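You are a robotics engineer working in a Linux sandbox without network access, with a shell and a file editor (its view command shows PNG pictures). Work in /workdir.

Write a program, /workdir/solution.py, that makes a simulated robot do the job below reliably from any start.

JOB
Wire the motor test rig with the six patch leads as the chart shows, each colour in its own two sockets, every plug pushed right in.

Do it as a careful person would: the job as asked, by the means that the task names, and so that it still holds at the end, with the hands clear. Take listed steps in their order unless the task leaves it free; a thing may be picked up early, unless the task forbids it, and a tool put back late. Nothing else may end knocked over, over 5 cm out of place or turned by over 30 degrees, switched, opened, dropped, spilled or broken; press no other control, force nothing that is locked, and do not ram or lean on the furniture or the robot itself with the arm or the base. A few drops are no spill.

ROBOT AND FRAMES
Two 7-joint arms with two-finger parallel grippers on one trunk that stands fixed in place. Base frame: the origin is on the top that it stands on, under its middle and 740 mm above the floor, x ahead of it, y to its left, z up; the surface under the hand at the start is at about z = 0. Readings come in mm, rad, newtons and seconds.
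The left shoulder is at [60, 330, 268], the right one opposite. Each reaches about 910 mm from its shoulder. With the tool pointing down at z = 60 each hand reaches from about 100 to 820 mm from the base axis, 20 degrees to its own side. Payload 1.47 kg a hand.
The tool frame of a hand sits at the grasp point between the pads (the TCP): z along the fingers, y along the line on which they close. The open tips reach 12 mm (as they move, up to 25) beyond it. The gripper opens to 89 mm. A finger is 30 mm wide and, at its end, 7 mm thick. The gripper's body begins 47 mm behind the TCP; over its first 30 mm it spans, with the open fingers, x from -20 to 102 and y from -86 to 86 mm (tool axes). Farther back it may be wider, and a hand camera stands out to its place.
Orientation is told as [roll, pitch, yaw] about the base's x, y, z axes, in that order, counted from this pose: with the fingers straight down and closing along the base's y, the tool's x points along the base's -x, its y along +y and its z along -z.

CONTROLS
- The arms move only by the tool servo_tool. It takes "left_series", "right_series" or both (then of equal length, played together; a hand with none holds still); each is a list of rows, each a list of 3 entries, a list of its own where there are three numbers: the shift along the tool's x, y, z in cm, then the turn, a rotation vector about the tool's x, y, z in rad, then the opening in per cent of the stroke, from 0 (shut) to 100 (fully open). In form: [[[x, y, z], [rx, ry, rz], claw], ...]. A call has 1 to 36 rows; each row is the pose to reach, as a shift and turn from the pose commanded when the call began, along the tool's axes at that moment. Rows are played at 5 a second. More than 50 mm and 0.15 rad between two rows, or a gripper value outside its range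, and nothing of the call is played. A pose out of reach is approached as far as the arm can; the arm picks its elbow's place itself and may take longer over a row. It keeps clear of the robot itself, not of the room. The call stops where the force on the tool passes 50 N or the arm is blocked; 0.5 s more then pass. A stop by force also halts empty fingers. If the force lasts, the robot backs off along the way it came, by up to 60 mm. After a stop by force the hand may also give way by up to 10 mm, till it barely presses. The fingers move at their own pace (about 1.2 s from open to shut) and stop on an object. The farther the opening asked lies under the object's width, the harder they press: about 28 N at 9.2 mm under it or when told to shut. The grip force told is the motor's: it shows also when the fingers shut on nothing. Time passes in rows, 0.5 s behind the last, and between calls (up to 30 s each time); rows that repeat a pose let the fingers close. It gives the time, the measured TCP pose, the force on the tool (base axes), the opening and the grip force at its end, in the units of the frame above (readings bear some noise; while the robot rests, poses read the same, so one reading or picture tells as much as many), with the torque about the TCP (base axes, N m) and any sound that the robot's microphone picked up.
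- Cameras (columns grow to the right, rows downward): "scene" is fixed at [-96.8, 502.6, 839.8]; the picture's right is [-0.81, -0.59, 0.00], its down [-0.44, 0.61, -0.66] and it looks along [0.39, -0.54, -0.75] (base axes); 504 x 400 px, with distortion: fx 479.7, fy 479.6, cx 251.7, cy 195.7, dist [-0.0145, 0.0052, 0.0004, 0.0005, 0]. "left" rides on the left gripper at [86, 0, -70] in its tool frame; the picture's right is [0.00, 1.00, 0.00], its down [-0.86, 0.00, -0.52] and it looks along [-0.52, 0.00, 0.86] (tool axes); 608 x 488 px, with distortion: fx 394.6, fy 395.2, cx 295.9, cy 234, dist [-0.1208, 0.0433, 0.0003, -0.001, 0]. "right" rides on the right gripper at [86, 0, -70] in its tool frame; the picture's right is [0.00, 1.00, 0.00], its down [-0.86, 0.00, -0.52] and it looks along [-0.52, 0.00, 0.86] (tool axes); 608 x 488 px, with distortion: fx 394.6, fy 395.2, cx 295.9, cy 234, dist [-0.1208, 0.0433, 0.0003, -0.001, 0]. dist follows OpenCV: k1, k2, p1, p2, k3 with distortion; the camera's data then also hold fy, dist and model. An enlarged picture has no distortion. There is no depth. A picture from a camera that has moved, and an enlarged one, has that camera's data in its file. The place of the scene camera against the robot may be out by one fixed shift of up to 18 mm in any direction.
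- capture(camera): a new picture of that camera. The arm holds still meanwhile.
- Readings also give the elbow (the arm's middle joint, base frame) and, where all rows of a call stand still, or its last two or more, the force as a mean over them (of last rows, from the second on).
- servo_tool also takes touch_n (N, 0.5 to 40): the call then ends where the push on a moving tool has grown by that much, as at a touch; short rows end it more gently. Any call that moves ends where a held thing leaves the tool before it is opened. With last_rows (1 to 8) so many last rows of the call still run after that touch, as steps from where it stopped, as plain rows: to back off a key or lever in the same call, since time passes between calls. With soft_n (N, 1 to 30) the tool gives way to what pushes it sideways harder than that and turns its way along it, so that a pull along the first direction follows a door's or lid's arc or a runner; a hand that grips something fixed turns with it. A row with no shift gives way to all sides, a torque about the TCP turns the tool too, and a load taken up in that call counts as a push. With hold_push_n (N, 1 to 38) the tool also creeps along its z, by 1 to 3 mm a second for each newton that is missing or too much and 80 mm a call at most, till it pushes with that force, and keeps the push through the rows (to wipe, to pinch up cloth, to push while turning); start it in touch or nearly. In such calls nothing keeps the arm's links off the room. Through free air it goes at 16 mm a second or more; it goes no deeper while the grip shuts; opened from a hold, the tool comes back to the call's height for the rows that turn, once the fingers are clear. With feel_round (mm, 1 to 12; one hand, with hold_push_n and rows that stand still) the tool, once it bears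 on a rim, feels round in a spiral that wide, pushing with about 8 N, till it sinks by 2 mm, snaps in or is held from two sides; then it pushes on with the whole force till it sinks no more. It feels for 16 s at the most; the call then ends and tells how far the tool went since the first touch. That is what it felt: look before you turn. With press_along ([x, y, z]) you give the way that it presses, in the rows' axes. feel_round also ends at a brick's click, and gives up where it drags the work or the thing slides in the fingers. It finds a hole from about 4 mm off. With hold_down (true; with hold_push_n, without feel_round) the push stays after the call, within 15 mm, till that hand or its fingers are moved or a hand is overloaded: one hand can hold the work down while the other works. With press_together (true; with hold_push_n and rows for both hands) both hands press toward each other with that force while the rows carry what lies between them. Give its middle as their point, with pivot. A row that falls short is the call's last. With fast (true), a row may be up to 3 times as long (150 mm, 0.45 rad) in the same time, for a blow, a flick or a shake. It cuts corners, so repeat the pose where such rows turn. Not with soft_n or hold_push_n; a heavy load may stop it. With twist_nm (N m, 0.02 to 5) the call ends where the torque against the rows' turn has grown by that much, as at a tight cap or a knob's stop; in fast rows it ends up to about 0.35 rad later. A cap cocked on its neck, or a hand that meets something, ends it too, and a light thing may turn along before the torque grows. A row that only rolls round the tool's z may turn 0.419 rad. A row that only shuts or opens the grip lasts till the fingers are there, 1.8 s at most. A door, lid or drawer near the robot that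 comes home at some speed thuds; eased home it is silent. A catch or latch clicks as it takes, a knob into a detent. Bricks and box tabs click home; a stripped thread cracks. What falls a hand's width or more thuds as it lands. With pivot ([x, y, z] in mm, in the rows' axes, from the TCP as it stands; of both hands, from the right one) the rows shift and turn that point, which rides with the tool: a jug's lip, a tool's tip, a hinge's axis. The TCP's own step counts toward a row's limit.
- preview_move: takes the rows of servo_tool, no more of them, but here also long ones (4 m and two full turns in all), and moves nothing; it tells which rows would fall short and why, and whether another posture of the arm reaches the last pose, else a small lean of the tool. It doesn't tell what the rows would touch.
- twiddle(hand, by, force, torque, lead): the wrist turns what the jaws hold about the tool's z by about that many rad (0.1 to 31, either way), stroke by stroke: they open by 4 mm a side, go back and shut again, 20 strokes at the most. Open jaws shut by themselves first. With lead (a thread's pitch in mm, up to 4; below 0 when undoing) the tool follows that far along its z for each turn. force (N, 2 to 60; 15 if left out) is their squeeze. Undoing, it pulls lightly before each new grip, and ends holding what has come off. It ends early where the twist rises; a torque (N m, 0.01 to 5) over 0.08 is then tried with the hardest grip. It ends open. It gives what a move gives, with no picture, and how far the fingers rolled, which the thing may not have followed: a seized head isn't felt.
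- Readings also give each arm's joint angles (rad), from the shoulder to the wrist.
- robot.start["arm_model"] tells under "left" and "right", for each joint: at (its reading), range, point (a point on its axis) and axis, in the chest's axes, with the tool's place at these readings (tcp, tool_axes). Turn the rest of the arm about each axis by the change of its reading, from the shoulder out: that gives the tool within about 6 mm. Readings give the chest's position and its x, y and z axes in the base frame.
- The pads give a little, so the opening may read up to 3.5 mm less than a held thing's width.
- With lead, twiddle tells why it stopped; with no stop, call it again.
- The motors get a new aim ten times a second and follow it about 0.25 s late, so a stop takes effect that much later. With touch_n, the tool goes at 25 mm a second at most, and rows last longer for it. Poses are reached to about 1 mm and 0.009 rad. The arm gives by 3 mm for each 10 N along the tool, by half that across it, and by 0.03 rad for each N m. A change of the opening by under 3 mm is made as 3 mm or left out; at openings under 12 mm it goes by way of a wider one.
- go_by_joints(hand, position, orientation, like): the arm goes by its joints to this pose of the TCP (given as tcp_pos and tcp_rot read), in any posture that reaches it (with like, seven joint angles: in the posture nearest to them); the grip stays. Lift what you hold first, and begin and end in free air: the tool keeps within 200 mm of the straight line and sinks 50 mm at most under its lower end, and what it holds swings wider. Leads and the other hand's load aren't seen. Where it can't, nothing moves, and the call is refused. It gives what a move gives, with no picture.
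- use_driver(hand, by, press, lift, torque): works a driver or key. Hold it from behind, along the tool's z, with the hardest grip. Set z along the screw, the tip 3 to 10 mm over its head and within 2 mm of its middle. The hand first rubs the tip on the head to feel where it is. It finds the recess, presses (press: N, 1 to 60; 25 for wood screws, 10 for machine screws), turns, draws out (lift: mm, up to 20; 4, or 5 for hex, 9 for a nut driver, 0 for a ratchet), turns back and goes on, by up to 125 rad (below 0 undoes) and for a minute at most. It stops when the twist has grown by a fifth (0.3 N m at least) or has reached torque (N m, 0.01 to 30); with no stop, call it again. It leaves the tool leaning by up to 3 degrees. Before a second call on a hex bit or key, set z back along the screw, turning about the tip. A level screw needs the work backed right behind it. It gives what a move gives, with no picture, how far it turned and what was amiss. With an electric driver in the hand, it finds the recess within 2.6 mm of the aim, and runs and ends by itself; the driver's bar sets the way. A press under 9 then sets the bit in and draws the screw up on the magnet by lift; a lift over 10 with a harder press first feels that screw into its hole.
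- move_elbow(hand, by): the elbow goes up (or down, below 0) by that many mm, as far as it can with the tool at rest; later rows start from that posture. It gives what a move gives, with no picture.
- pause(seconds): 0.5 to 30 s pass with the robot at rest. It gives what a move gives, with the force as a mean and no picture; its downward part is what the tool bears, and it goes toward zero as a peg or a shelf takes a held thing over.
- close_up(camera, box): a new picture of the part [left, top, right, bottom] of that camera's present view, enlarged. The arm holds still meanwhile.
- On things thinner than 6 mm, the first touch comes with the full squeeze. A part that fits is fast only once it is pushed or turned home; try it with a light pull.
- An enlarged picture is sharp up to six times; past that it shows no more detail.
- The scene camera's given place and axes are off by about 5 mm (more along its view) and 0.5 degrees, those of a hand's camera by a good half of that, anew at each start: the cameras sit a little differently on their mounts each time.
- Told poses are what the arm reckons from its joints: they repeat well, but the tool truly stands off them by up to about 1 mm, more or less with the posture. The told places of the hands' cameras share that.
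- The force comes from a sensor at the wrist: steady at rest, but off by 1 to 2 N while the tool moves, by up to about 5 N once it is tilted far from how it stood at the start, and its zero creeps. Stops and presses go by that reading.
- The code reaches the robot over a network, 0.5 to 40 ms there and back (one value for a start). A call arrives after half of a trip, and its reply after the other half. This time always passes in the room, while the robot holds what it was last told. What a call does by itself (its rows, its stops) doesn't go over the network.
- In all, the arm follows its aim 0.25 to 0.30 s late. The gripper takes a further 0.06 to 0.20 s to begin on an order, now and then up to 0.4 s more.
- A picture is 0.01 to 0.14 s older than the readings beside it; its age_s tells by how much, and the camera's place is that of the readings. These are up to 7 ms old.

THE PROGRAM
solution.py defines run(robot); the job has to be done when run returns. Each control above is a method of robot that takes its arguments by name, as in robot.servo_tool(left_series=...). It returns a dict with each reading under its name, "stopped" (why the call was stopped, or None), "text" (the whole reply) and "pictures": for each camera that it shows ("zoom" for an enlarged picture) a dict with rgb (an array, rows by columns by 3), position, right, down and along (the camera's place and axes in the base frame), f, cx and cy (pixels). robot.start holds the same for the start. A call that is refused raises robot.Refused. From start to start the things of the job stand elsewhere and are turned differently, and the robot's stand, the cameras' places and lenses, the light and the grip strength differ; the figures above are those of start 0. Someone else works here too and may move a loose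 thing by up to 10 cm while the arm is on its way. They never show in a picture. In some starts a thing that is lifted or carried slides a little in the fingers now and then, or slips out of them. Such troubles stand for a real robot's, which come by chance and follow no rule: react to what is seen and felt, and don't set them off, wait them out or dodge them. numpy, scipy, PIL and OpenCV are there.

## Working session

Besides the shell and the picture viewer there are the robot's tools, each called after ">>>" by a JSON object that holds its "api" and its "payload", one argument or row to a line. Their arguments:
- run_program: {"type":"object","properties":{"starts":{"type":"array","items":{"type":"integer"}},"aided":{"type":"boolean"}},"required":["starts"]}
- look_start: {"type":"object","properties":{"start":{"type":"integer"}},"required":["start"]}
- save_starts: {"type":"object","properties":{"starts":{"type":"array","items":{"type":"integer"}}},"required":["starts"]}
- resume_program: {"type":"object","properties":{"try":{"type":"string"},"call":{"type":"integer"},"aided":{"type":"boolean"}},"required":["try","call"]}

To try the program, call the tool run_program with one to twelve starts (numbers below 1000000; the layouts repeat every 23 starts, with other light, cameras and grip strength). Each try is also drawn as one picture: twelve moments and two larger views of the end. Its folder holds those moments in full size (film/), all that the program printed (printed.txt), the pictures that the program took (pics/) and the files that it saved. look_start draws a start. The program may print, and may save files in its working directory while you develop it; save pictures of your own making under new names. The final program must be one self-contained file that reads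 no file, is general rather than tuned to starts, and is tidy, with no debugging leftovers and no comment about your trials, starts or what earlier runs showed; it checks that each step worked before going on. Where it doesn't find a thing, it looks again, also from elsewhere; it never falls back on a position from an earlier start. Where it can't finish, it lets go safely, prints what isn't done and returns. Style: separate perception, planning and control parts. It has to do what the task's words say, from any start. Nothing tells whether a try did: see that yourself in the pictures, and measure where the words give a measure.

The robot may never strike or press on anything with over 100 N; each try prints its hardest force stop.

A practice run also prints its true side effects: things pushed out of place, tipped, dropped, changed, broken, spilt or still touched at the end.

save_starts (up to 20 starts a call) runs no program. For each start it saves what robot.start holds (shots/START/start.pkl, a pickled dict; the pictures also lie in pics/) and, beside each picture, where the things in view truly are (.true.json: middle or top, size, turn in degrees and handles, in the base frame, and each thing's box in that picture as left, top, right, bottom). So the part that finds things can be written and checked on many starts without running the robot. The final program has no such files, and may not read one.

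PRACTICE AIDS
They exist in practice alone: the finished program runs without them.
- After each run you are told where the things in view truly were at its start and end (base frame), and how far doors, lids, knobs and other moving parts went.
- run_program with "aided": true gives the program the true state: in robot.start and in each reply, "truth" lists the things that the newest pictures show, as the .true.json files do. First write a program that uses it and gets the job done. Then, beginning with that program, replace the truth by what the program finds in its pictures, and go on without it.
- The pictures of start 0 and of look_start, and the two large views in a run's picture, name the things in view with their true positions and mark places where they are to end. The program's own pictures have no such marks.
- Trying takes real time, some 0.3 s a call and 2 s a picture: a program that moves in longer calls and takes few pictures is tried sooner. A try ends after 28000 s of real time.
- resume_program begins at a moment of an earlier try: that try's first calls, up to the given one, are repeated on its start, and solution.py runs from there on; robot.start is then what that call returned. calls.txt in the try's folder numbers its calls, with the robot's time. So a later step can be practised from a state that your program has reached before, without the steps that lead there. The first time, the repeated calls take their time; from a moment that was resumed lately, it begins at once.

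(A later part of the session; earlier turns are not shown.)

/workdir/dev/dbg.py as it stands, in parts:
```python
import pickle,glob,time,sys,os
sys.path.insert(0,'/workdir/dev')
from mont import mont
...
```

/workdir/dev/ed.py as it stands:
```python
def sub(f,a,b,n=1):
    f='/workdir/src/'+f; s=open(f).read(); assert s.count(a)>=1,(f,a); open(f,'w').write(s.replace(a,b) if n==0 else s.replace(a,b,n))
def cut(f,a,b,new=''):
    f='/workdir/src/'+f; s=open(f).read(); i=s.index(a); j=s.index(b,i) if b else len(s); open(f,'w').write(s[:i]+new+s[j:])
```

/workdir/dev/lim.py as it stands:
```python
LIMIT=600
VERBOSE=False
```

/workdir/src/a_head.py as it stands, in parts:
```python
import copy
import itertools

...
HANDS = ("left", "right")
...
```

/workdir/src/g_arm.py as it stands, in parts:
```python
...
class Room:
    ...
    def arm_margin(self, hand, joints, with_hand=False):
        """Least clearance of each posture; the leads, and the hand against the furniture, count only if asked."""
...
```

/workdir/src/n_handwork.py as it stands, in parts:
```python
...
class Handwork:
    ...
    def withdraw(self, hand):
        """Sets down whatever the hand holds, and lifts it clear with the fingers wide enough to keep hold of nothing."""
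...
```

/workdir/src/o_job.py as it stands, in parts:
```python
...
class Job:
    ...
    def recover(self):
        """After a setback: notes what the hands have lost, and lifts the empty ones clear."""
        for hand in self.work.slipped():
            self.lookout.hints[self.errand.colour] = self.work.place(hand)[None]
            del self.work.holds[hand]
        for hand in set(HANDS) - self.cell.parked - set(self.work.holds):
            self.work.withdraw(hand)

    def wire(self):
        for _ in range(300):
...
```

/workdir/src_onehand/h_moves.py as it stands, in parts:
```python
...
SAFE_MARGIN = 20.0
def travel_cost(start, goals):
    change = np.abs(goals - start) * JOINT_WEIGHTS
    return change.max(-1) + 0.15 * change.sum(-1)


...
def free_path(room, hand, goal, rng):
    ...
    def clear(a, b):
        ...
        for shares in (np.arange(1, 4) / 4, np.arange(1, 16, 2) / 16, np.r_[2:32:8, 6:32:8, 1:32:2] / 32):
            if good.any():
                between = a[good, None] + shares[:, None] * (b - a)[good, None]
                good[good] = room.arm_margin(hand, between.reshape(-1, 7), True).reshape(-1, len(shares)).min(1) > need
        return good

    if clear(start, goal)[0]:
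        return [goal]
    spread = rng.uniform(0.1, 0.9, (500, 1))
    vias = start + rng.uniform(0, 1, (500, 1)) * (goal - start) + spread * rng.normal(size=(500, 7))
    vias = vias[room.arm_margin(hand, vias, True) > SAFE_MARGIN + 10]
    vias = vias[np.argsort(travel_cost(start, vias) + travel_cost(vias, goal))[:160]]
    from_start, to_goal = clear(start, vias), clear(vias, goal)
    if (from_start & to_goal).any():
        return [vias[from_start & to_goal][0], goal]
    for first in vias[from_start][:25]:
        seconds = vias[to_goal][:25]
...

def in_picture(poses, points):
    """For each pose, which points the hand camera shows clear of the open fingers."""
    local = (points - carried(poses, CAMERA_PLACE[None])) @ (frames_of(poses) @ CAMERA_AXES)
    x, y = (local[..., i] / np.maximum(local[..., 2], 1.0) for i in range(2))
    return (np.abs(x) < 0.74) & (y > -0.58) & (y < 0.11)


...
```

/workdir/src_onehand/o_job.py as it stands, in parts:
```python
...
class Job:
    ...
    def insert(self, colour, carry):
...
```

>>> {"api": "run_program", "payload": {
  "starts": [0,6,12],
  "aided": true
}}

```text
start 0: the program ran to its end; ended at 632 s after 384 calls; force stops 0; side effects: blue patch a is still touched; picture: runs/033_start0/film.png
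truly, at the start (base frame, mm): red patch lead middle [272.0, 312.0, 24.0]; red banana plug middle [373.0, 315.0, 26.0], turned -178.0 degrees; black patch lead middle [406.0, 225.0, 17.0]; black banana plug middle [314.0, 255.0, 26.0], turned -5.0 degrees; black banana plug middle [472.0, 203.0, 6.0], turned -103.0 degrees; white patch lead middle [330.0, 285.0, 24.0]; white banana plug middle [230.0, 289.0, 24.0], turned 0.0 degrees; white banana plug middle [430.0, 289.0, 24.0], turned 180.0 degrees; yellow patch lead middle [330.0, -323.0, 24.0]; yellow banana plug middle [230.0, -319.0, 24.0], turned 0.0 degrees; yellow banana plug middle [430.0, -319.0, 24.0], turned 180.0 degrees; blue patch lead middle [356.0, -329.0, 26.0]; blue banana plug middle [304.0, -309.0, 26.0], turned 50.0 degrees; blue banana plug middle [351.0, -294.0, 26.0], turned -32.0 degrees; green patch lead middle [391.0, -347.0, 29.0]; green banana plug middle [293.0, -369.0, 27.0], turned 13.0 degrees
truly, at the end (base frame, mm): red patch lead middle [390.0, 107.0, 70.0]; red banana plug middle [382.0, 40.0, 46.0], turned 60.0 degrees; red banana plug middle [355.0, 141.0, 46.0], turned 33.0 degrees; black patch lead middle [406.0, 225.0, 17.0]; black banana plug middle [314.0, 255.0, 26.0], turned -5.0 degrees; black banana plug middle [472.0, 203.0, 6.0], turned -103.0 degrees; white patch lead middle [330.0, 285.0, 24.0]; white banana plug middle [230.0, 289.0, 24.0], turned 0.0 degrees; white banana plug middle [430.0, 289.0, 24.0], turned 180.0 degrees; yellow patch lead middle [330.0, -324.0, 24.0]; yellow banana plug middle [230.0, -319.0, 24.0], turned -1.0 degrees; yellow banana plug middle [430.0, -319.0, 24.0], turned -179.0 degrees; blue patch lead middle [430.0, -319.0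, 488.0]; blue banana plug middle [364.0, -326.0, 531.0], turned 72.0 degrees; blue banana plug middle [498.0, -307.0, 426.0], turned -176.0 degrees; green patch lead middle [281.0, -124.0, 50.0]
END 4 checked 0 sim 632 real 691 cpu 119

start 6: the program ran to its end; ended at 623 s after 399 calls; force stops 0; side effects: none; picture: runs/033_start6/film.png
truly, at the start (base frame, mm): red patch lead middle [335.0, 204.0, 29.0]; red banana plug middle [298.0, 205.0, 28.0], turned 92.0 degrees; red banana plug middle [351.0, 222.0, 29.0], turned 100.0 degrees; black patch lead middle [257.0, 139.0, 23.0]; black banana plug middle [161.0, 137.0, 7.0], turned 57.0 degrees; black banana plug middle [357.0, 128.0, 26.0], turned 176.0 degrees; white patch lead middle [255.0, 179.0, 23.0]; white banana plug middle [169.0, 176.0, 8.0], turned -56.0 degrees; white banana plug middle [355.0, 192.0, 28.0], turned -171.0 degrees; yellow patch lead middle [274.0, -404.0, 29.0]; yellow banana plug middle [190.0, -393.0, 7.0], turned -44.0 degrees; yellow banana plug middle [374.0, -400.0, 27.0], turned -175.0 degrees; blue patch lead middle [341.0, -426.0, 34.0]; blue banana plug middle [305.0, -415.0, 26.0], turned 22.0 degrees; blue banana plug middle [335.0, -384.0, 33.0], turned -134.0 degrees; green patch lead middle [267.0, -463.0, 30.0]
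truly, at the end (base frame, mm): red patch lead middle [370.0, -10.0, 49.0]; red banana plug middle [356.0, 41.0, 46.0], turned 22.0 degrees; red banana plug middle [383.0, -60.0, 46.0], turned 41.0 degrees; black patch lead middle [257.0, 139.0, 23.0]; black banana plug middle [161.0, 137.0, 7.0], turned 57.0 degrees; black banana plug middle [357.0, 128.0, 26.0], turned 176.0 degrees; yellow patch lead middle [324.0, -107.0, 64.0]; yellow banana plug middle [302.0, -63.0, 53.0], turned 4.0 degrees; yellow banana plug middle [376.0, -166.0, 53.0], turned 164.0 degrees; blue patch lead middle [257.0, -216.0, 48.0]; blue banana plug middle [300.0, -171.0, 46.0], turned -62.0 degrees; blue banana plug middle [248.0, -268.0, 46.0], turned 167.0 degrees; green patch lead middle [267.0, -443.0, 25.0]; green banana plug middle [177.0, -449.0, 8.0], turned -41.0 degrees; green banana plug middle [366.0, -426.0, 27.0], turned -175.0 degrees
END 4 checked 0 sim 623 real 695 cpu 101

start 12: the program ran to its end; ended at 626 s after 387 calls; force stops 0; side effects: none; picture: runs/033_start12/film.png
truly, at the start (base frame, mm): red patch lead middle [280.0, 79.0, 24.0]; red banana plug middle [180.0, 83.0, 24.0], turned 0.0 degrees; red banana plug middle [380.0, 83.0, 24.0], turned 180.0 degrees; black patch lead middle [345.0, 11.0, 22.0]; black banana plug middle [264.0, 13.0, 26.0], turned 93.0 degrees; black banana plug middle [428.0, -37.0, 19.0], turned 112.0 degrees; white patch lead middle [413.0, 44.0, 19.0]; white banana plug middle [314.0, 58.0, 26.0], turned -12.0 degrees; white banana plug middle [486.0, 58.0, 6.0], turned -34.0 degrees; yellow patch lead middle [265.0, -649.0, 18.0]; yellow banana plug middle [211.0, -688.0, 6.0], turned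 -110.0 degrees; yellow banana plug middle [305.0, -586.0, 26.0], turned 9.0 degrees; blue patch lead middle [278.0, -557.0, 24.0]; blue banana plug middle [251.0, -557.0, 25.0], turned 120.0 degrees; blue banana plug middle [304.0, -542.0, 26.0], turned 8.0 degrees; green patch lead middle [182.0, -617.0, 23.0]
truly, at the end (base frame, mm): red patch lead middle [367.0, -157.0, 51.0]; red banana plug middle [306.0, -112.0, 46.0], turned -15.0 degrees; red banana plug middle [334.0, -212.0, 46.0], turned 15.0 degrees; black patch lead middle [345.0, 11.0, 22.0]; black banana plug middle [264.0, 13.0, 26.0], turned 93.0 degrees; black banana plug middle [428.0, -37.0, 19.0], turned 112.0 degrees; white patch lead middle [175.0, -201.0, 64.0]; yellow patch lead middle [265.0, -649.0, 18.0]; yellow banana plug middle [211.0, -688.0, 6.0], turned -110.0 degrees; yellow banana plug middle [305.0, -586.0, 26.0], turned 9.0 degrees; blue patch lead middle [222.0, -389.0, 59.0]; blue banana plug middle [199.0, -416.0, 52.0], turned 133.0 degrees; green patch lead middle [182.0, -617.0, 23.0]; green banana plug middle [93.0, -591.0, 8.0], turned -48.0 degrees; green banana plug middle [281.0, -632.0, 30.0], turned 172.0 degrees
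END 4 checked 0 sim 626 real 678 cpu 103
```

```bash
cd /workdir; for k in 0 6 12; do python3 dev/show.py 033_start$k; done
```

```text
61/95s calib [329 -15 -0.] 0.22 [10, 10, 5, 7, 11, 9, 10, 10, 10, 12, 12, 9, 6, 12]
80/152s search red -155,313 .81 47,325 .75 | black -19,265 .76 137,223 .68 | white -105,304 .81 106,304 .79 | yellow -105,-306 .70 106,-306 .68 | blue 14,-281 .79 -24,-300 .78 | green -39,-360 .74 147,-321 .71 [black>white, black>red, blue>yellow, black>blue, green>bl
90/173s measure red d001 [47 325 28] t75 b-0 s0.80; g1.08
100/188s measure red d002 [-154 313 7.6] t97 b15 s0.76; g-; lift red left plug 4.2 ; sh 12
124/227s hanging red [20 -4. -151] d004 t71 b69 s0.71; catch 0.9  slant 0 [-1. -0. 0.]; nearer [-0.2 1.1 0.2] 1 d005 t71 b68 s0.77; sh 11; descent 1.9 13 2; dep 4.8; stood 8.8; IN red IN
149/278s Setback: the right arm has no way to get there
149/278s Setback: the right arm has no way to get there; inspect 2.8 [0.0 0.6] d006 t0 b0 s0.75; dep 6.2; stood 9.6; IN red +12 V; press 7.2 -0.1; SEATED IN 1; press 6.4 0.1; SEATED +12 V 2
212/364s search yellow -105,-304 .70 104,-304 .61 | blue -24,-300 .76 15,-281 .75 | green 148,-321 .78 -39,-359 .72 [blue>yellow, green>blue]
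222/379s measure green d007 [147 -322 6.5] t83 b25 s0.73; g1.13; lift green right plug 2.8 ; sh 12
245/416s hanging green [-4. -38 -142] d009 t96 b83 s0.73; catch 0.7  slant 20 [-0.9 -0. -0.3]; nearer [-0.8 -1.5 -1.4] 2 d010 t95 b84 s0.77; sh 11; descent 1.8 14 1; dep 8.6; stood 11; IN green OUT B; inspect 1.1 [0.2 1.8] d011 t5 b-0 s0.73; dep 6.2; stood 9.6; IN green MINUS; press 6.4 -0.1; SEATED OUT B 3; press 6.8 0.1; SEATED MINUS 4
323/530s search yellow -107,-304 .72 107,-304 .71 | blue -25,-299 .76 14,-281 .74 [blue>yellow]
332/542s measure blue d012 [-25 -300 26] t83 b-0 s0.79; g1.9; lift blue right plug 2.6 ; sh 12
355/580s hanging blue [15 28 -138] d014 t68 b68 s0.61; catch 0.2  slant 0 [-1. -0. 0.]; nearer [0.6 3.5 -0.8] 3 d015 t66 b66 s0.70; sh 11; descent 1.4 16 2; dep 9.6; stood 11; IN blue OUT A
380/623s END 4 checked 0 sim 632 real 691 cpu 119

59/87s calib [329 -114 -0.] 0.3 [10, 10, 9, 10, 10, 8, 10, 8, 9, 12, 9, 9, 7, 6]
75/117s search red 27,334 .79 -26,316 .67 | black 32,235 .70 -166,245 .69 | white 28,312 .81 -168,291 .80 | yellow 48,-280 .77 -147,-280 .69 | blue -25,-306 .74 6,-268 .71 | green -158,-337 .75 43,-358 .71 [white>red, white>green, white>black, black>yellow, yellow>blu
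84/131s measure red d001 [-26 316 27] t76 b14 s0.78; g4.55
94/144s measure red d002 [26 333 29] t84 b6 s0.75; g9.2; lift red left plug 5.6 ; sh 12
117/182s hanging red [24 26 -92] d004 t133 b-47 s0.56; catch 3.5  slant 35 [0.7 0.2 0.5]; nearer [-0.2 -0.5 -0.8] 5 d005 t136 b-43 s0.61; sh 11; descent 1.9 16 1; dep -1.9; feel 7.8 [-0.11 -1.27] [-0.4 0.5 0.8]; stood 7.8; IN red IN; inspect 1.7 [0.0 3.5] d006 t2 b0 s0.65; dep 0.7; feel 11 [0.22 2.2] [0.6 -0.6 1.2]; stood 11; IN red +12 V; press 6.1 -0.2; SEATED IN 1; press 5.7 -0.1; SEATED +12 V 2
204/323s search yellow 48,-280 .74 -145,-279 .70 | blue -25,-306 .74 7,-267 .70 | green -158,-337 .76 47,-357 .75 []
213/335s measure blue d007 [5.3 -265 36] t49 b-15 s0.77; g0.33; lift blue right plug 1.3 ; sh 12
237/374s hanging blue [-14 21 -122] d009 t58 b56 s0.76; catch 0.3  slant 0 [-1. -0. 0.]; nearer [1.0 -0.7 -0.8] 2 d010 t56 b54 s0.72; sh 11; descent 1.2 14 1; dep 9.8; stood 11; IN blue OUT A; inspect 1.6 [-0.9 -1.0] d011 t0 b-0 s0.69; dep 5.6; stood 9.7; IN blue PLUS; press 6.5 -0.0; SEATED OUT A 3; press 5.4 -0.5; SEATED PLUS 4
314/482s search yellow 45,-337 .69 -144,-280 .68 | green 40,-306 .79 -158,-336 .73 [yellow>green]
323/494s measure yellow d012 [43 -336 27] t75 b-1 s0.74; g2.24; lift yellow right plug 3.1 ; sh 12
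349/538s hanging yellow [15 20 -143] d014 t109 b65 s0.66; catch 0.7  slant 35 [-0.8 0. -0.5]; nearer [0.7 2.3 0.1] 2 d015 t109 b64 s0.70; sh 11; descent 1.5 16 1; dep 7.6; stood 10; IN yellow POWER; inspect 2.1 [-2.5 -1.6] d016 t6 b-2 s0.60; dep 6.3; stood 9.3; IN yellow OUT
398/621s END 4 checked 0 sim 623 real 695 cpu 101

60/88s calib [280 -265 -0.] 0.24 [11, 10, 6, 6, 8, 8, 6, 8, 9, 7, 5, 6, 8, 7]
76/110s search red -105,350 .72 105,351 .72 | black 159,228 .73 -10,274 .73 | white 29,319 .77 199,321 .72 | yellow 21,-327 .73 -72,-417 .72 | blue -22,-293 .80 20,-283 .79 | green -193,-327 .76 5,-377 .67 [white>blue, black>yellow, yellow>green, green>black, white>re
88/140s measure red d001 [-104 348 29] t0 b0 s0.76; g0.; lift red left plug 0.1 ; sh 11
111/178s hanging red [-18 -13 -155] d003 t80 b80 s0.72; catch 0.2  slant 20 [-0.9 0. -0.3]; nearer [-0.4 2.4 -1.4] 1 d004 t80 b80 s0.71; sh 11; descent 2.0 16 5; dep 9.3; stood 12; IN red IN; inspect 1.3 [-1.5 -1.1] d005 t2 b-2 s0.70; dep 6.8; stood 9.6; IN red +12 V; press 7.1 0.0; SEATED IN 1; press 6.2 0.0; SEATED +12 V 2
193/290s search black -10,274 .66 153,230 .66 | white 199,321 .71 30,319 .70 [black>white, white>black]
202/306s measure white d006 [30 319 26] t90 b-0 s0.75; g2.07; lift white left plug 3.3 ; sh 12
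227/349s hanging white [7. 23 -124] d008 t28 b-13 s0.62; catch 3.4  slant 55 [0.5 0.5 0.7]; nearer [-1.7 0.7 -1.5] 1 d009 t29 b-13 s0.70; sh 12; descent 3.0 10 10; dep 0.6; feel 12 [0.52 1.95] [-0.3 -0.3 0.8]; stood 12; IN white SPEED; inspect 3.6 [0.5 -0.8] d010 t0 b-0 s0.60; dep 5.4; stood 9.0; IN white PULSE; press 5.4 -0.3; SEATED SPEED 3; press 5.9 0.3; SEATED PULSE 4
308/469s search yellow -71,-417 .75 22,-327 .71 | blue 20,-282 .78 -21,-293 .72 | green -193,-327 .74 10,-374 .71 []
318/484s measure blue d011 [21 -283 26] t89 b2 s0.74; g1.56; lift blue right plug 3.7 ; sh 12
345/531s hanging blue [28 -14 -113] d013 t141 b23 s0.60; slow plan_catch 15; catch 4.6  slant 62 [0.2 -0.8 0.4]; nearer [0.6 1.5 0.8] 1 d014 t141 b22 s0.69; sh 12; descent 2.8 2 1; dep 2.1; feel 12 [0.57 0.44] [-0.5 0.2 0.1]; stood 12; IN blue OUT A; inspect 4.3 [0.1 1.6] d015 t1 b0 s0.71; dep 6.4; stood 9.7; IN blue PLUS
386/624s END 4 checked 0 sim 626 real 678 cpu 103
```

```bash
cd /workdir/dev; cat > /tmp/e.py <<'E'
import sys; sys.path.insert(0,'/workdir/dev')
from ed import *
cut('h_moves.py','''    spread = rng.uniform(0.1, 0.9, (500, 1))''','''def in_picture(''','''    for attempt in range(1, 5):
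        shares, spreads = rng.uniform(0, 1, (500, 1)) ** attempt, rng.uniform(0.1, 0.9, (500, 1))
        vias = start + shares * (goal - start) + spreads * rng.normal(size=(500, 7))
        vias = vias[room.arm_margin(hand, vias, True) > SAFE_MARGIN + 10]
        vias = vias[np.argsort(travel_cost(start, vias) + travel_cost(vias, goal))[:160 * attempt]]
        from_start, to_goal = clear(start, vias), clear(vias, goal)
        if (from_start & to_goal).any():
            return [vias[from_start & to_goal][0], goal]
        for first in vias[from_start][:25]:
            seconds = vias[to_goal][:25]
            linked = clear(first, seconds) if len(seconds) else np.zeros(0, bool)
            if linked.any():
                return [first, seconds[linked][0], goal]
    return None


''')
sub('o_job.py','''        for hand in set(HANDS) - self.cell.parked - set(self.work.holds):
            self.work.withdraw(hand)
''','''        for hand in set(HANDS) - self.cell.parked - set(self.work.holds):
            with contextlib.suppress(Setback):
                self.work.withdraw(hand)
''')
sub('a_head.py','import copy\n','import contextlib\nimport copy\n')
E
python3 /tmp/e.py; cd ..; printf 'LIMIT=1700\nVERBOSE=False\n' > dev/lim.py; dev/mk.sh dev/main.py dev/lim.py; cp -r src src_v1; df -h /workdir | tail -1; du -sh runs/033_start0
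```

```text
built
/dev/vda        252G  3.4G   78G   5% /
33M	runs/033_start0
```

>>> {"api": "run_program", "payload": {
  "starts": [1,2,3,4,5,9,10,11,14,15,18,20],
  "aided": true
}}

```text
start 1: the program ran to its end; ended at 1704 s after 1151 calls; force stops 0; side effects: none; picture: runs/034_start1/film.png
truly, at the start (base frame, mm): red patch lead middle [268.0, 319.0, 24.0]; red banana plug middle [176.0, 318.0, 9.0], turned 74.0 degrees; red banana plug middle [369.0, 315.0, 26.0], turned 179.0 degrees; black patch lead middle [424.0, 253.0, 22.0]; black banana plug middle [327.0, 254.0, 25.0], turned 55.0 degrees; black banana plug middle [513.0, 263.0, 9.0], turned -89.0 degrees; white patch lead middle [330.0, 285.0, 24.0]; white banana plug middle [230.0, 289.0, 24.0], turned 0.0 degrees; white banana plug middle [430.0, 289.0, 24.0], turned 180.0 degrees; yellow patch lead middle [330.0, -323.0, 24.0]; yellow banana plug middle [230.0, -319.0, 24.0], turned -1.0 degrees; yellow banana plug middle [430.0, -319.0, 24.0], turned 180.0 degrees; blue patch lead middle [325.0, -358.0, 26.0]; blue banana plug middle [297.0, -317.0, 26.0], turned -90.0 degrees; blue banana plug middle [346.0, -294.0, 26.0], turned -89.0 degrees; green patch lead middle [423.0, -384.0, 30.0]
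truly, at the end (base frame, mm): red patch lead middle [404.0, 106.0, 65.0]; red banana plug middle [383.0, 39.0, 46.0], turned 31.0 degrees; red banana plug middle [355.0, 141.0, 46.0], turned 24.0 degrees; black patch lead middle [240.0, 102.0, 61.0]; black banana plug middle [245.0, 39.0, 46.0], turned 149.0 degrees; black banana plug middle [298.0, 138.0, 46.0], turned -161.0 degrees; white patch lead middle [209.0, 57.0, 44.0]; white banana plug middle [249.0, 136.0, 46.0], turned -135.0 degrees; white banana plug middle [244.0, -14.0, 46.0], turned 164.0 degrees; yellow patch lead middle [336.0, -10.0, 63.0]; yellow banana plug middle [380.0, -63.0, 46.0], turned 96.0 degrees; yellow banana plug middle [298.0, 33.0, 46.0], turned -90.0 degrees; blue patch lead middle [264.0, -76.0, 63.0]; blue banana plug middle [253.0, -165.0, 53.0], turned 68.0 degrees; blue banana plug middle [253.0, 12.0, 48.0], turned -76.0 degrees; green patch lead middle [276.0, -142.0, 46.0]
END 10 checked 0 sim 1704 real 2496 cpu 290

start 2: the program ran to its end; ended at 1710 s after 1136 calls; force stops 1, the hardest at 50 N; side effects: none; picture: runs/034_start2/film.png
truly, at the start (base frame, mm): red patch lead middle [408.0, 362.0, 3.0]; red banana plug middle [308.0, 374.0, 6.0], turned -7.0 degrees; red banana plug middle [486.0, 335.0, 6.0], turned 85.0 degrees; black patch lead middle [391.0, 239.0, 25.0]; black banana plug middle [290.0, 232.0, 26.0], turned 4.0 degrees; black banana plug middle [479.0, 238.0, 9.0], turned 133.0 degrees; white patch lead middle [420.0, 288.0, 22.0]; white banana plug middle [320.0, 304.0, 26.0], turned -9.0 degrees; white banana plug middle [515.0, 278.0, 8.0], turned -131.0 degrees; yellow patch lead middle [420.0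, -294.0, 23.0]; yellow banana plug middle [319.0, -296.0, 27.0], turned 4.0 degrees; yellow banana plug middle [519.0, -294.0, 8.0], turned -176.0 degrees; blue patch lead middle [419.0, -240.0, 5.0]; blue banana plug middle [320.0, -250.0, 21.0], turned 4.0 degrees; blue banana plug middle [502.0, -249.0, 7.0], turned 104.0 degrees; green patch lead middle [385.0, -388.0, 3.0]
truly, at the end (base frame, mm): red patch lead middle [408.0, 362.0, 3.0]; red banana plug middle [308.0, 374.0, 6.0], turned -7.0 degrees; red banana plug middle [486.0, 335.0, 6.0], turned 85.0 degrees; black patch lead middle [273.0, 72.0, 59.0]; black banana plug middle [304.0, 135.0, 46.0], turned -68.0 degrees; black banana plug middle [245.0, 40.0, 46.0], turned 140.0 degrees; white patch lead middle [226.0, 58.0, 50.0]; white banana plug middle [249.0, 137.0, 46.0], turned -149.0 degrees; white banana plug middle [245.0, -13.0, 46.0], turned 150.0 degrees; yellow patch lead middle [356.0, 15.0, 59.0]; yellow banana plug middle [383.0, -64.0, 46.0], turned 45.0 degrees; yellow banana plug middle [301.0, 39.0, 46.0], turned 31.0 degrees; blue patch lead middle [273.0, -135.0, 52.0]; blue banana plug middle [300.0, -70.0, 46.0], turned -56.0 degrees; blue banana plug middle [255.0, -171.0, 49.0], turned -36.0 degrees; green patch lead middle [387.0, -390.0, 3.0]
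END 7 checked 0 sim 1710 real 2390 cpu 348

start 3: the program ran to its end; ended at 1716 s after 1044 calls; force stops 0; side effects: green patch a is still touched; picture: runs/034_start3/film.png
truly, at the start (base frame, mm): red patch lead middle [330.0, 279.0, 24.0]; red banana plug middle [230.0, 283.0, 24.0], turned 0.0 degrees; red banana plug middle [430.0, 283.0, 24.0], turned 180.0 degrees; black patch lead middle [390.0, 198.0, 19.0]; black banana plug middle [315.0, 212.0, 26.0], turned 85.0 degrees; black banana plug middle [475.0, 162.0, 6.0], turned 145.0 degrees; white patch lead middle [268.0, 225.0, 29.0]; white banana plug middle [180.0, 235.0, 10.0], turned 102.0 degrees; white banana plug middle [368.0, 217.0, 27.0], turned 177.0 degrees; yellow patch lead middle [253.0, -355.0, 24.0]; yellow banana plug middle [161.0, -328.0, 8.0], turned -68.0 degrees; yellow banana plug middle [351.0, -348.0, 26.0], turned -163.0 degrees; blue patch lead middle [297.0, -365.0, 27.0]; blue banana plug middle [247.0, -395.0, 26.0], turned -150.0 degrees; blue banana plug middle [347.0, -335.0, 35.0], turned 7.0 degrees; green patch lead middle [436.0, -401.0, 21.0]
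truly, at the end (base frame, mm): red patch lead middle [392.0, 34.0, 59.0]; red banana plug middle [351.0, 85.0, 46.0], turned -106.0 degrees; red banana plug middle [383.0, -11.0, 46.0], turned 31.0 degrees; black patch lead middle [390.0, 198.0, 19.0]; black banana plug middle [315.0, 212.0, 26.0], turned 85.0 degrees; black banana plug middle [475.0, 162.0, 6.0], turned 145.0 degrees; white patch lead middle [268.0, 225.0, 29.0]; white banana plug middle [180.0, 235.0, 10.0], turned 102.0 degrees; white banana plug middle [368.0, 217.0, 27.0], turned 177.0 degrees; yellow patch lead middle [362.0, -41.0, 51.0]; yellow banana plug middle [301.0, -10.0, 46.0], turned 43.0 degrees; yellow banana plug middle [381.0, -113.0, 46.0], turned 75.0 degrees; blue patch lead middle [274.0, -189.0, 53.0]; blue banana plug middle [249.0, -217.0, 46.0], turned 144.0 degrees; blue banana plug middle [299.0, -121.0, 46.0], turned -80.0 degrees; green patch lead middle [377.0, -422.0, 468.0]
END 6 checked 0 sim 1716 real 2748 cpu 360

start 4: the program ran to its end; ended at 1753 s after 1399 calls; force stops 31, the hardest at 50 N; side effects: black patch a is still touched; picture: runs/034_start4/film.png
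truly, at the start (base frame, mm): red patch lead middle [432.0, 353.0, 16.0]; red banana plug middle [335.0, 374.0, 7.0], turned -7.0 degrees; red banana plug middle [495.0, 322.0, 6.0], turned 38.0 degrees; black patch lead middle [445.0, 250.0, 24.0]; black banana plug middle [345.0, 236.0, 26.0], turned 10.0 degrees; black banana plug middle [529.0, 246.0, 9.0], turned 112.0 degrees; white patch lead middle [578.0, 349.0, 10.0]; white banana plug middle [488.0, 306.0, 20.0], turned 24.0 degrees; white banana plug middle [664.0, 392.0, 7.0], turned -142.0 degrees; yellow patch lead middle [403.0, -309.0, 23.0]; yellow banana plug middle [313.0, -311.0, 26.0], turned -30.0 degrees; yellow banana plug middle [484.0, -300.0, 6.0], turned 157.0 degrees; blue patch lead middle [431.0, -249.0, 5.0]; blue banana plug middle [334.0, -259.0, 24.0], turned 6.0 degrees; blue banana plug middle [504.0, -258.0, 5.0], turned 63.0 degrees; green patch lead middle [389.0, -382.0, 17.0]
truly, at the end (base frame, mm): red patch lead middle [432.0, 353.0, 16.0]; red banana plug middle [335.0, 374.0, 7.0], turned -7.0 degrees; red banana plug middle [495.0, 322.0, 6.0], turned 38.0 degrees; black patch lead middle [276.0, 621.0, 471.0]; black banana plug middle [246.0, 575.0, 535.0], turned 67.0 degrees; black banana plug middle [298.0, 628.0, 384.0], turned 124.0 degrees; white patch lead middle [578.0, 349.0, 10.0]; white banana plug middle [488.0, 306.0, 20.0], turned 24.0 degrees; white banana plug middle [664.0, 392.0, 7.0], turned -142.0 degrees; yellow patch lead middle [403.0, -309.0, 23.0]; yellow banana plug middle [313.0, -311.0, 26.0], turned -30.0 degrees; yellow banana plug middle [484.0, -300.0, 6.0], turned 157.0 degrees; blue patch lead middle [292.0, -90.0, 49.0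]; blue banana plug middle [253.0, -165.0, 46.0], turned 70.0 degrees; blue banana plug middle [301.0, -70.0, 51.0], turned -46.0 degrees; green patch lead middle [389.0, -382.0, 17.0]
END 1 checked 0 sim 1753 real 2125 cpu 244

start 5: the program ran to its end; ended at 1703 s after 1149 calls; force stops 11, the hardest at 50 N; side effects: none; picture: runs/034_start5/film.png
truly, at the start (base frame, mm): red patch lead middle [239.0, 348.0, 20.0]; red banana plug middle [162.0, 324.0, 10.0], turned 79.0 degrees; red banana plug middle [336.0, 370.0, 7.0], turned -169.0 degrees; black patch lead middle [226.0, 236.0, 21.0]; black banana plug middle [131.0, 214.0, 6.0], turned 46.0 degrees; black banana plug middle [324.0, 258.0, 27.0], turned -168.0 degrees; white patch lead middle [330.0, 285.0, 24.0]; white banana plug middle [230.0, 289.0, 24.0], turned 0.0 degrees; white banana plug middle [430.0, 289.0, 24.0], turned 180.0 degrees; yellow patch lead middle [231.0, -319.0, 28.0]; yellow banana plug middle [158.0, -314.0, 9.0], turned -141.0 degrees; yellow banana plug middle [331.0, -317.0, 27.0], turned -176.0 degrees; blue patch lead middle [341.0, -302.0, 24.0]; blue banana plug middle [302.0, -319.0, 26.0], turned -27.0 degrees; blue banana plug middle [351.0, -283.0, 26.0], turned 114.0 degrees; green patch lead middle [398.0, -348.0, 24.0]
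truly, at the end (base frame, mm): red patch lead middle [239.0, 348.0, 20.0]; red banana plug middle [162.0, 324.0, 10.0], turned 79.0 degrees; red banana plug middle [336.0, 370.0, 7.0], turned -169.0 degrees; black patch lead middle [325.0, 69.0, 56.0]; black banana plug middle [251.0, 40.0, 46.0], turned 52.0 degrees; black banana plug middle [347.0, 82.0, 40.0], turned 47.0 degrees; white patch lead middle [210.0, 57.0, 49.0]; white banana plug middle [244.0, -14.0, 46.0], turned 169.0 degrees; white banana plug middle [248.0, 137.0, 46.0], turned -151.0 degrees; yellow patch lead middle [340.0, -11.0, 58.0]; yellow banana plug middle [380.0, -63.0, 46.0], turned 88.0 degrees; yellow banana plug middle [297.0, 33.0, 46.0], turned -97.0 degrees; blue patch lead middle [248.0, -132.0, 56.0]; blue banana plug middle [294.0, -68.0, 46.0], turned -166.0 degrees; blue banana plug middle [248.0, -169.0, 46.0], turned -175.0 degrees; green patch lead middle [299.0, -109.0, 46.0]
END 9 checked 0 sim 1703 real 2358 cpu 245

start 9: the program ran to its end; ended at 1707 s after 1095 calls; force stops 0; side effects: none; picture: runs/034_start9/film.png
truly, at the start (base frame, mm): red patch lead middle [309.0, 290.0, 26.0]; red banana plug middle [208.0, 289.0, 24.0], turned 15.0 degrees; red banana plug middle [409.0, 286.0, 38.0], turned 178.0 degrees; black patch lead middle [412.0, 177.0, 18.0]; black banana plug middle [315.0, 203.0, 26.0], turned -18.0 degrees; black banana plug middle [482.0, 153.0, 6.0], turned 56.0 degrees; white patch lead middle [426.0, 211.0, 21.0]; white banana plug middle [334.0, 243.0, 26.0], turned -29.0 degrees; white banana plug middle [499.0, 221.0, 13.0], turned -75.0 degrees; yellow patch lead middle [387.0, -382.0, 24.0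]; yellow banana plug middle [306.0, -365.0, 32.0], turned -72.0 degrees; yellow banana plug middle [483.0, -364.0, 8.0], turned -174.0 degrees; blue patch lead middle [347.0, -384.0, 31.0]; blue banana plug middle [298.0, -370.0, 26.0], turned -69.0 degrees; blue banana plug middle [345.0, -343.0, 26.0], turned -92.0 degrees; green patch lead middle [330.0, -417.0, 24.0]
truly, at the end (base frame, mm): red patch lead middle [390.0, 48.0, 59.0]; red banana plug middle [384.0, -12.0, 46.0], turned 18.0 degrees; red banana plug middle [356.0, 90.0, 46.0], turned 16.0 degrees; black patch lead middle [264.0, 58.0, 51.0]; black banana plug middle [298.0, 90.0, 46.0], turned 164.0 degrees; black banana plug middle [245.0, -11.0, 46.0], turned 139.0 degrees; white patch lead middle [265.0, -2.0, 47.0]; white banana plug middle [254.0, 86.0, 46.0], turned -54.0 degrees; white banana plug middle [244.0, -64.0, 46.0], turned 169.0 degrees; yellow patch lead middle [317.0, -64.0, 46.0]; yellow banana plug middle [299.0, -17.0, 46.0], turned -76.0 degrees; yellow banana plug middle [376.0, -117.0, 46.0], turned 180.0 degrees; blue patch lead middle [281.0, -157.0, 40.0]; blue banana plug middle [301.0, -119.0, 46.0], turned -28.0 degrees; blue banana plug middle [251.0, -215.0, 46.0], turned 102.0 degrees; green patch lead middle [237.0, -189.0, 58.0]
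END 12 checked 4 sim 1707 real 2346 cpu 273

start 10: the program ran to its end; ended at 1716 s after 1079 calls; force stops 0; side effects: none; picture: runs/034_start10/film.png
truly, at the start (base frame, mm): red patch lead middle [405.0, 243.0, 18.0]; red banana plug middle [305.0, 238.0, 26.0], turned 1.0 degrees; red banana plug middle [475.0, 233.0, 5.0], turned 55.0 degrees; black patch lead middle [321.0, 126.0, 18.0]; black banana plug middle [258.0, 161.0, 26.0], turned -141.0 degrees; black banana plug middle [420.0, 110.0, 6.0], turned -165.0 degrees; white patch lead middle [226.0, 162.0, 29.0]; white banana plug middle [325.0, 174.0, 27.0], turned -173.0 degrees; yellow patch lead middle [365.0, -396.0, 23.0]; yellow banana plug middle [430.0, -367.0, 6.0], turned 96.0 degrees; blue patch lead middle [298.0, -412.0, 34.0]; blue banana plug middle [380.0, -441.0, 29.0], turned -105.0 degrees; green patch lead middle [339.0, -471.0, 27.0]; green banana plug middle [434.0, -467.0, 7.0], turned 172.0 degrees; wiring chart middle [551.0, -126.0, 133.0], turned -91.0 degrees
truly, at the end (base frame, mm): red patch lead middle [405.0, 243.0, 18.0]; red banana plug middle [305.0, 238.0, 26.0], turned 1.0 degrees; red banana plug middle [475.0, 233.0, 5.0], turned 55.0 degrees; black patch lead middle [325.0, 125.0, 17.0]; black banana plug middle [261.0, 161.0, 25.0], turned -135.0 degrees; black banana plug middle [424.0, 109.0, 6.0], turned -164.0 degrees; white patch lead middle [172.0, -32.0, 51.0]; white banana plug middle [198.0, -111.0, 46.0], turned 94.0 degrees; white banana plug middle [198.0, 39.0, 46.0], turned 174.0 degrees; yellow patch lead middle [309.0, -95.0, 48.0]; blue patch lead middle [193.0, -209.0, 68.0]; green patch lead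 middle [271.0, -196.0, 47.0]
END 8 checked 0 sim 1716 real 2404 cpu 397

start 11: the program ran to its end; ended at 1704 s after 1147 calls; force stops 2, the hardest at 50 N; side effects: black patch a is still touched; picture: runs/034_start11/film.png
truly, at the start (base frame, mm): red patch lead middle [366.0, 209.0, 23.0]; red banana plug middle [302.0, 190.0, 26.0], turned -32.0 degrees; red banana plug middle [355.0, 223.0, 26.0], turned 79.0 degrees; black patch lead middle [403.0, 115.0, 24.0]; black banana plug middle [310.0, 149.0, 25.0], turned -28.0 degrees; black banana plug middle [472.0, 87.0, 10.0], turned 11.0 degrees; white patch lead middle [240.0, 173.0, 24.0]; white banana plug middle [150.0, 191.0, 14.0], turned -32.0 degrees; white banana plug middle [339.0, 168.0, 26.0], turned 179.0 degrees; yellow patch lead middle [330.0, -423.0, 24.0]; yellow banana plug middle [230.0, -419.0, 24.0], turned 0.0 degrees; yellow banana plug middle [430.0, -419.0, 24.0], turned 180.0 degrees; blue patch lead middle [306.0, -416.0, 27.0]; blue banana plug middle [300.0, -408.0, 27.0], turned 131.0 degrees; blue banana plug middle [344.0, -388.0, 26.0], turned -143.0 degrees; green patch lead middle [258.0, -460.0, 25.0]
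truly, at the end (base frame, mm): red patch lead middle [406.0, 14.0, 58.0]; red banana plug middle [382.0, -60.0, 46.0], turned 53.0 degrees; red banana plug middle [356.0, 40.0, 46.0], turned 16.0 degrees; black patch lead middle [378.0, -407.0, 457.0]; black banana plug middle [354.0, -417.0, 533.0], turned 66.0 degrees; black banana plug middle [404.0, -398.0, 380.0], turned -172.0 degrees; white patch lead middle [247.0, -52.0, 47.0]; white banana plug middle [251.0, -118.0, 46.0], turned -47.0 degrees; white banana plug middle [249.0, 37.0, 46.0], turned -144.0 degrees; yellow patch lead middle [360.0, -94.0, 69.0]; yellow banana plug middle [302.0, -63.0, 46.0], turned 0.0 degrees; yellow banana plug middle [381.0, -163.0, 46.0], turned 75.0 degrees; blue patch lead middle [271.0, -214.0, 53.0]; blue banana plug middle [302.0, -169.0, 46.0], turned -24.0 degrees; blue banana plug middle [248.0, -267.0, 46.0], turned 154.0 degrees; green patch lead middle [248.0, -248.0, 55.0]
END 11 checked 0 sim 1704 real 2372 cpu 259

start 14: the program ran to its end; ended at 1720 s after 1173 calls; force stops 1, the hardest at 50 N; side effects: none; picture: runs/034_start14/film.png
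truly, at the start (base frame, mm): red patch lead middle [306.0, 3.0, 31.0]; red banana plug middle [297.0, 4.0, 32.0], turned 160.0 degrees; red banana plug middle [337.0, 33.0, 26.0], turned -150.0 degrees; black patch lead middle [218.0, -88.0, 3.0]; black banana plug middle [128.0, -92.0, 12.0], turned 49.0 degrees; black banana plug middle [317.0, -84.0, 15.0], turned -171.0 degrees; white patch lead middle [330.0, -15.0, 24.0]; white banana plug middle [230.0, -11.0, 24.0], turned 0.0 degrees; white banana plug middle [430.0, -11.0, 24.0], turned 180.0 degrees; yellow patch lead middle [330.0, -623.0, 24.0]; yellow banana plug middle [230.0, -619.0, 24.0], turned 0.0 degrees; yellow banana plug middle [430.0, -619.0, 24.0], turned 180.0 degrees; blue patch lead middle [122.0, -599.0, 11.0]; blue banana plug middle [44.0, -614.0, 10.0], turned -146.0 degrees; blue banana plug middle [218.0, -588.0, 25.0], turned -171.0 degrees; green patch lead middle [226.0, -669.0, 21.0]
truly, at the end (base frame, mm): red patch lead middle [403.0, -207.0, 55.0]; red banana plug middle [356.0, -160.0, 46.0], turned 21.0 degrees; red banana plug middle [384.0, -262.0, 46.0], turned 18.0 degrees; black patch lead middle [218.0, -88.0, 3.0]; black banana plug middle [128.0, -92.0, 12.0], turned 49.0 degrees; black banana plug middle [317.0, -84.0, 15.0], turned -171.0 degrees; white patch lead middle [212.0, -236.0, 57.0]; white banana plug middle [244.0, -313.0, 46.0], turned 150.0 degrees; white banana plug middle [248.0, -163.0, 46.0], turned -151.0 degrees; yellow patch lead middle [330.0, -623.0, 24.0]; yellow banana plug middle [230.0, -619.0, 24.0], turned 0.0 degrees; yellow banana plug middle [430.0, -619.0, 24.0], turned 180.0 degrees; blue patch lead middle [291.0,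 -398.0, 60.0]; blue banana plug middle [299.0, -371.0, 46.0], turned -79.0 degrees; blue banana plug middle [252.0, -465.0, 46.0], turned 92.0 degrees; green patch lead middle [275.0, -399.0, 54.0]
END 7 checked 0 sim 1720 real 2392 cpu 259

start 15: the program ran to its end; ended at 1713 s after 1006 calls; force stops 0; side effects: white patch b is still touched; picture: runs/034_start15/film.png
truly, at the start (base frame, mm): red patch lead middle [280.0, 79.0, 24.0]; red banana plug middle [180.0, 83.0, 24.0], turned 0.0 degrees; red banana plug middle [380.0, 83.0, 24.0], turned 180.0 degrees; black patch lead middle [221.0, -17.0, 26.0]; black banana plug middle [129.0, -25.0, 8.0], turned 73.0 degrees; black banana plug middle [322.0, -21.0, 26.0], turned 177.0 degrees; white patch lead middle [188.0, 27.0, 27.0]; white banana plug middle [89.0, 14.0, 6.0], turned 31.0 degrees; white banana plug middle [287.0, 38.0, 40.0], turned -171.0 degrees; yellow patch lead middle [215.0, -569.0, 22.0]; yellow banana plug middle [117.0, -563.0, 7.0], turned 23.0 degrees; yellow banana plug middle [314.0, -582.0, 26.0], turned 170.0 degrees; blue patch lead middle [222.0, -504.0, 27.0]; blue banana plug middle [143.0, -499.0, 8.0], turned -45.0 degrees; blue banana plug middle [321.0, -496.0, 19.0], turned -178.0 degrees; green patch lead middle [174.0, -583.0, 20.0]
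truly, at the end (base frame, mm): red patch lead middle [329.0, -167.0, 48.0]; red banana plug middle [306.0, -111.0, 46.0], turned 0.0 degrees; red banana plug middle [334.0, -213.0, 46.0], turned -2.0 degrees; black patch lead middle [221.0, -24.0, 29.0]; black banana plug middle [129.0, -28.0, 11.0], turned 70.0 degrees; black banana plug middle [322.0, -22.0, 27.0], turned -177.0 degrees; white patch lead middle [237.0, -525.0, 455.0]; white banana plug middle [234.0, -510.0, 355.0], turned 27.0 degrees; white banana plug middle [249.0, -566.0, 532.0], turned 109.0 degrees; yellow patch lead middle [298.0, -244.0, 51.0]; yellow banana plug middle [251.0, -210.0, 46.0], turned 39.0 degrees; yellow banana plug middle [331.0, -313.0, 46.0], turned 76.0 degrees; blue patch lead middle [227.0, -365.0, 48.0]; blue banana plug middle [198.0, -417.0, 46.0], turned 149.0 degrees; blue banana plug middle [252.0, -317.0, 46.0], turned 5.0 degrees; green patch lead middle [189.0, -378.0, 61.0]
END 8 checked 0 sim 1713 real 2607 cpu 364

start 18: the program ran to its end; ended at 1418 s after 921 calls; force stops 0; side effects: none; picture: runs/034_start18/film.png
truly, at the start (base frame, mm): red patch lead middle [330.0, 129.0, 24.0]; red banana plug middle [230.0, 133.0, 24.0], turned 0.0 degrees; red banana plug middle [430.0, 133.0, 24.0], turned 180.0 degrees; black patch lead middle [330.0, 41.0, 24.0]; black banana plug middle [230.0, 45.0, 24.0], turned 0.0 degrees; black banana plug middle [430.0, 45.0, 24.0], turned 180.0 degrees; white patch lead middle [229.0, 97.0, 21.0]; white banana plug middle [131.0, 93.0, 6.0], turned 31.0 degrees; white banana plug middle [328.0, 107.0, 27.0], turned -173.0 degrees; yellow patch lead middle [213.0, -501.0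, 30.0]; yellow banana plug middle [141.0, -512.0, 9.0], turned 178.0 degrees; yellow banana plug middle [312.0, -498.0, 27.0], turned 176.0 degrees; blue patch lead middle [220.0, -450.0, 7.0]; blue banana plug middle [124.0, -458.0, 7.0], turned 64.0 degrees; blue banana plug middle [320.0, -453.0, 21.0], turned 180.0 degrees; green patch lead middle [218.0, -584.0, 25.0]
truly, at the end (base frame, mm): red patch lead middle [396.0, -116.0, 52.0]; red banana plug middle [384.0, -162.0, 46.0], turned 16.0 degrees; red banana plug middle [351.0, -65.0, 46.0], turned -105.0 degrees; black patch lead middle [322.0, -128.0, 54.0]; black banana plug middle [252.0, -163.0, 46.0], turned 2.0 degrees; black banana plug middle [305.0, -63.0, 46.0], turned -32.0 degrees; white patch lead middle [272.0, -143.0, 49.0]; white banana plug middle [252.0, -214.0, 46.0], turned 15.0 degrees; white banana plug middle [254.0, -64.0, 46.0], turned -53.0 degrees; yellow patch lead middle [360.0, -196.0, 56.0]; yellow banana plug middle [302.0, -164.0, 46.0], turned -12.0 degrees; yellow banana plug middle [383.0, -265.0, 46.0], turned 40.0 degrees; blue patch lead middle [280.0, -328.0, 56.0]; blue banana plug middle [248.0, -368.0, 46.0], turned 164.0 degrees; blue banana plug middle [301.0, -269.0, 46.0], turned -34.0 degrees; green patch lead middle [300.0, -327.0, 51.0]
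END 12 checked 12 sim 1418 real 1917 cpu 242

start 20: the program ran to its end; ended at 1681 s after 1083 calls; force stops 0; side effects: none; picture: runs/034_start20/film.png
truly, at the start (base frame, mm): red patch lead middle [222.0, 182.0, 23.0]; red banana plug middle [133.0, 160.0, 7.0], turned -1.0 degrees; red banana plug middle [320.0, 205.0, 22.0], turned -170.0 degrees; black patch lead middle [347.0, 75.0, 15.0]; black banana plug middle [266.0, 101.0, 25.0], turned -79.0 degrees; black banana plug middle [438.0, 94.0, 6.0], turned -98.0 degrees; white patch lead middle [198.0, 142.0, 23.0]; white banana plug middle [129.0, 119.0, 9.0], turned -140.0 degrees; white banana plug middle [296.0, 153.0, 26.0], turned 179.0 degrees; yellow patch lead middle [407.0, -438.0, 17.0]; yellow banana plug middle [327.0, -471.0, 28.0], turned 43.0 degrees; yellow banana plug middle [478.0, -471.0, 6.0], turned -165.0 degrees; blue patch lead middle [302.0, -495.0, 23.0]; blue banana plug middle [247.0, -468.0, 26.0], turned -79.0 degrees; blue banana plug middle [303.0, -444.0, 26.0], turned -15.0 degrees; green patch lead middle [286.0, -587.0, 4.0]
truly, at the end (base frame, mm): red patch lead middle [280.0, -67.0, 47.0]; red banana plug middle [302.0, -15.0, 46.0], turned -95.0 degrees; red banana plug middle [326.0, -112.0, 46.0], turned 170.0 degrees; black patch lead middle [193.0, -55.0, 60.0]; black banana plug middle [248.0, -11.0, 46.0], turned 174.0 degrees; black banana plug middle [195.0, -110.0, 46.0], turned 138.0 degrees; white patch lead middle [172.0, -104.0, 47.0]; white banana plug middle [195.0, -163.0, 46.0], turned 142.0 degrees; white banana plug middle [200.0, -15.0, 46.0], turned -117.0 degrees; yellow patch lead middle [290.0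, -170.0, 58.0]; yellow banana plug middle [332.0, -214.0, 46.0], turned 50.0 degrees; yellow banana plug middle [248.0, -117.0, 46.0], turned -88.0 degrees; blue patch lead middle [229.0, -290.0, 49.0]; blue banana plug middle [206.0, -318.0, 46.0], turned 16.0 degrees; blue banana plug middle [248.0, -221.0, 46.0], turned -88.0 degrees; green patch lead middle [217.0, -262.0, 58.0]
END 12 checked 12 sim 1681 real 2251 cpu 245
```

```bash
cd /workdir; for k in 1 2 3 4 5 9 10 11 14 15 18 20; do echo -n "$k: "; grep -h "Setback\|Traceback" runs/034_start$k/dbg.txt | sed -E 's/Setback: //; s/[0-9]+(\.[0-9]+)?/N/g; s/the (left|right) /H /; s/(red|black|white|yellow|blue|green)/C/; s/ is not home in.*/ not home/; s/the //g' | cut -c1-48 | sort | uniq -c | sort -rn | awk '{$1=$1; printf "%s | ", $0}'; echo; done
```

```text
1: 4 H arm has no way to get there | 2 pin didn't go into socket | 1 sol.H arm was stopped: stopped (left hand): held | 1 plug has turned too far in fingers | 1 fingers shut to N mm | 1 Traceback (most recent call last): | 1 H hand fell N mm and N rad short: stopped in row | 1 H hand fell N mm and N rad short: None | 1 raise Setback(f"{hand} arm was stopped: {rep | 
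2: 8 no way to take C lead | 5 something stops fingers N mm too high | 2 C plug not home | 1 lead slipped out of fingers | 1 fingers shut to N mm | 1 H arm has no way to plug | 
3: 10 H arm has no way to get there | 3 H hand fell N mm and N rad short: None | 3 C plug not home | 2 no plug is to be seen on hanging C lead | 2 fingers shut to N mm | 1 there is no C plug to be seen in OUT A | 1 something stops fingers N mm too high | 1 pin didn't go into socket | 1 C plug doesn't hang where it should | 
4: 26 C plug not home | 2 pin didn't go into socket | 
5: 6 C plug not home | 4 pin didn't go into socket | 1 there is no C plug to be seen in POWER | 1 sol.H arm was stopped: stopped (left hand): held | 1 plug has turned too far in fingers | 1 Traceback (most recent call last): | 1 H arm was stopped: stopped (right hand): arm was | 1 raise Setback(f"{hand} arm was stopped: {rep | 
9: 2 plug has turned too far in fingers | 2 C plug not home | 1 pin didn't go into socket | 1 H hand fell N mm and N rad short: None | 
10: 7 something stops fingers N mm too high | 3 plug has turned too far in fingers | 3 neither camera can be brought there | 2 fingers shut to N mm | 1 there is no C plug to be seen in OUT B | 1 H arm has no room to go on | 
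11: 5 C plug not home | 1 fingers shut to N mm | 
14: 8 H arm has no way to plug | 5 C plug not home | 2 H hand fell N mm and N rad short: None | 
15: 4 C plug not home | 1 H hand fell N mm and N rad short: stopped in row | 1 H hand fell N mm and N rad short: None | 
18: 1 H hand fell N mm and N rad short: stopped in row | 1 H arm has no room to go on | 
20: 12 H hand can't hold lead up | 1 fingers shut to N mm | 1 H hand fell N mm and N rad short: None | 1 H arm has no room to go on | 
```

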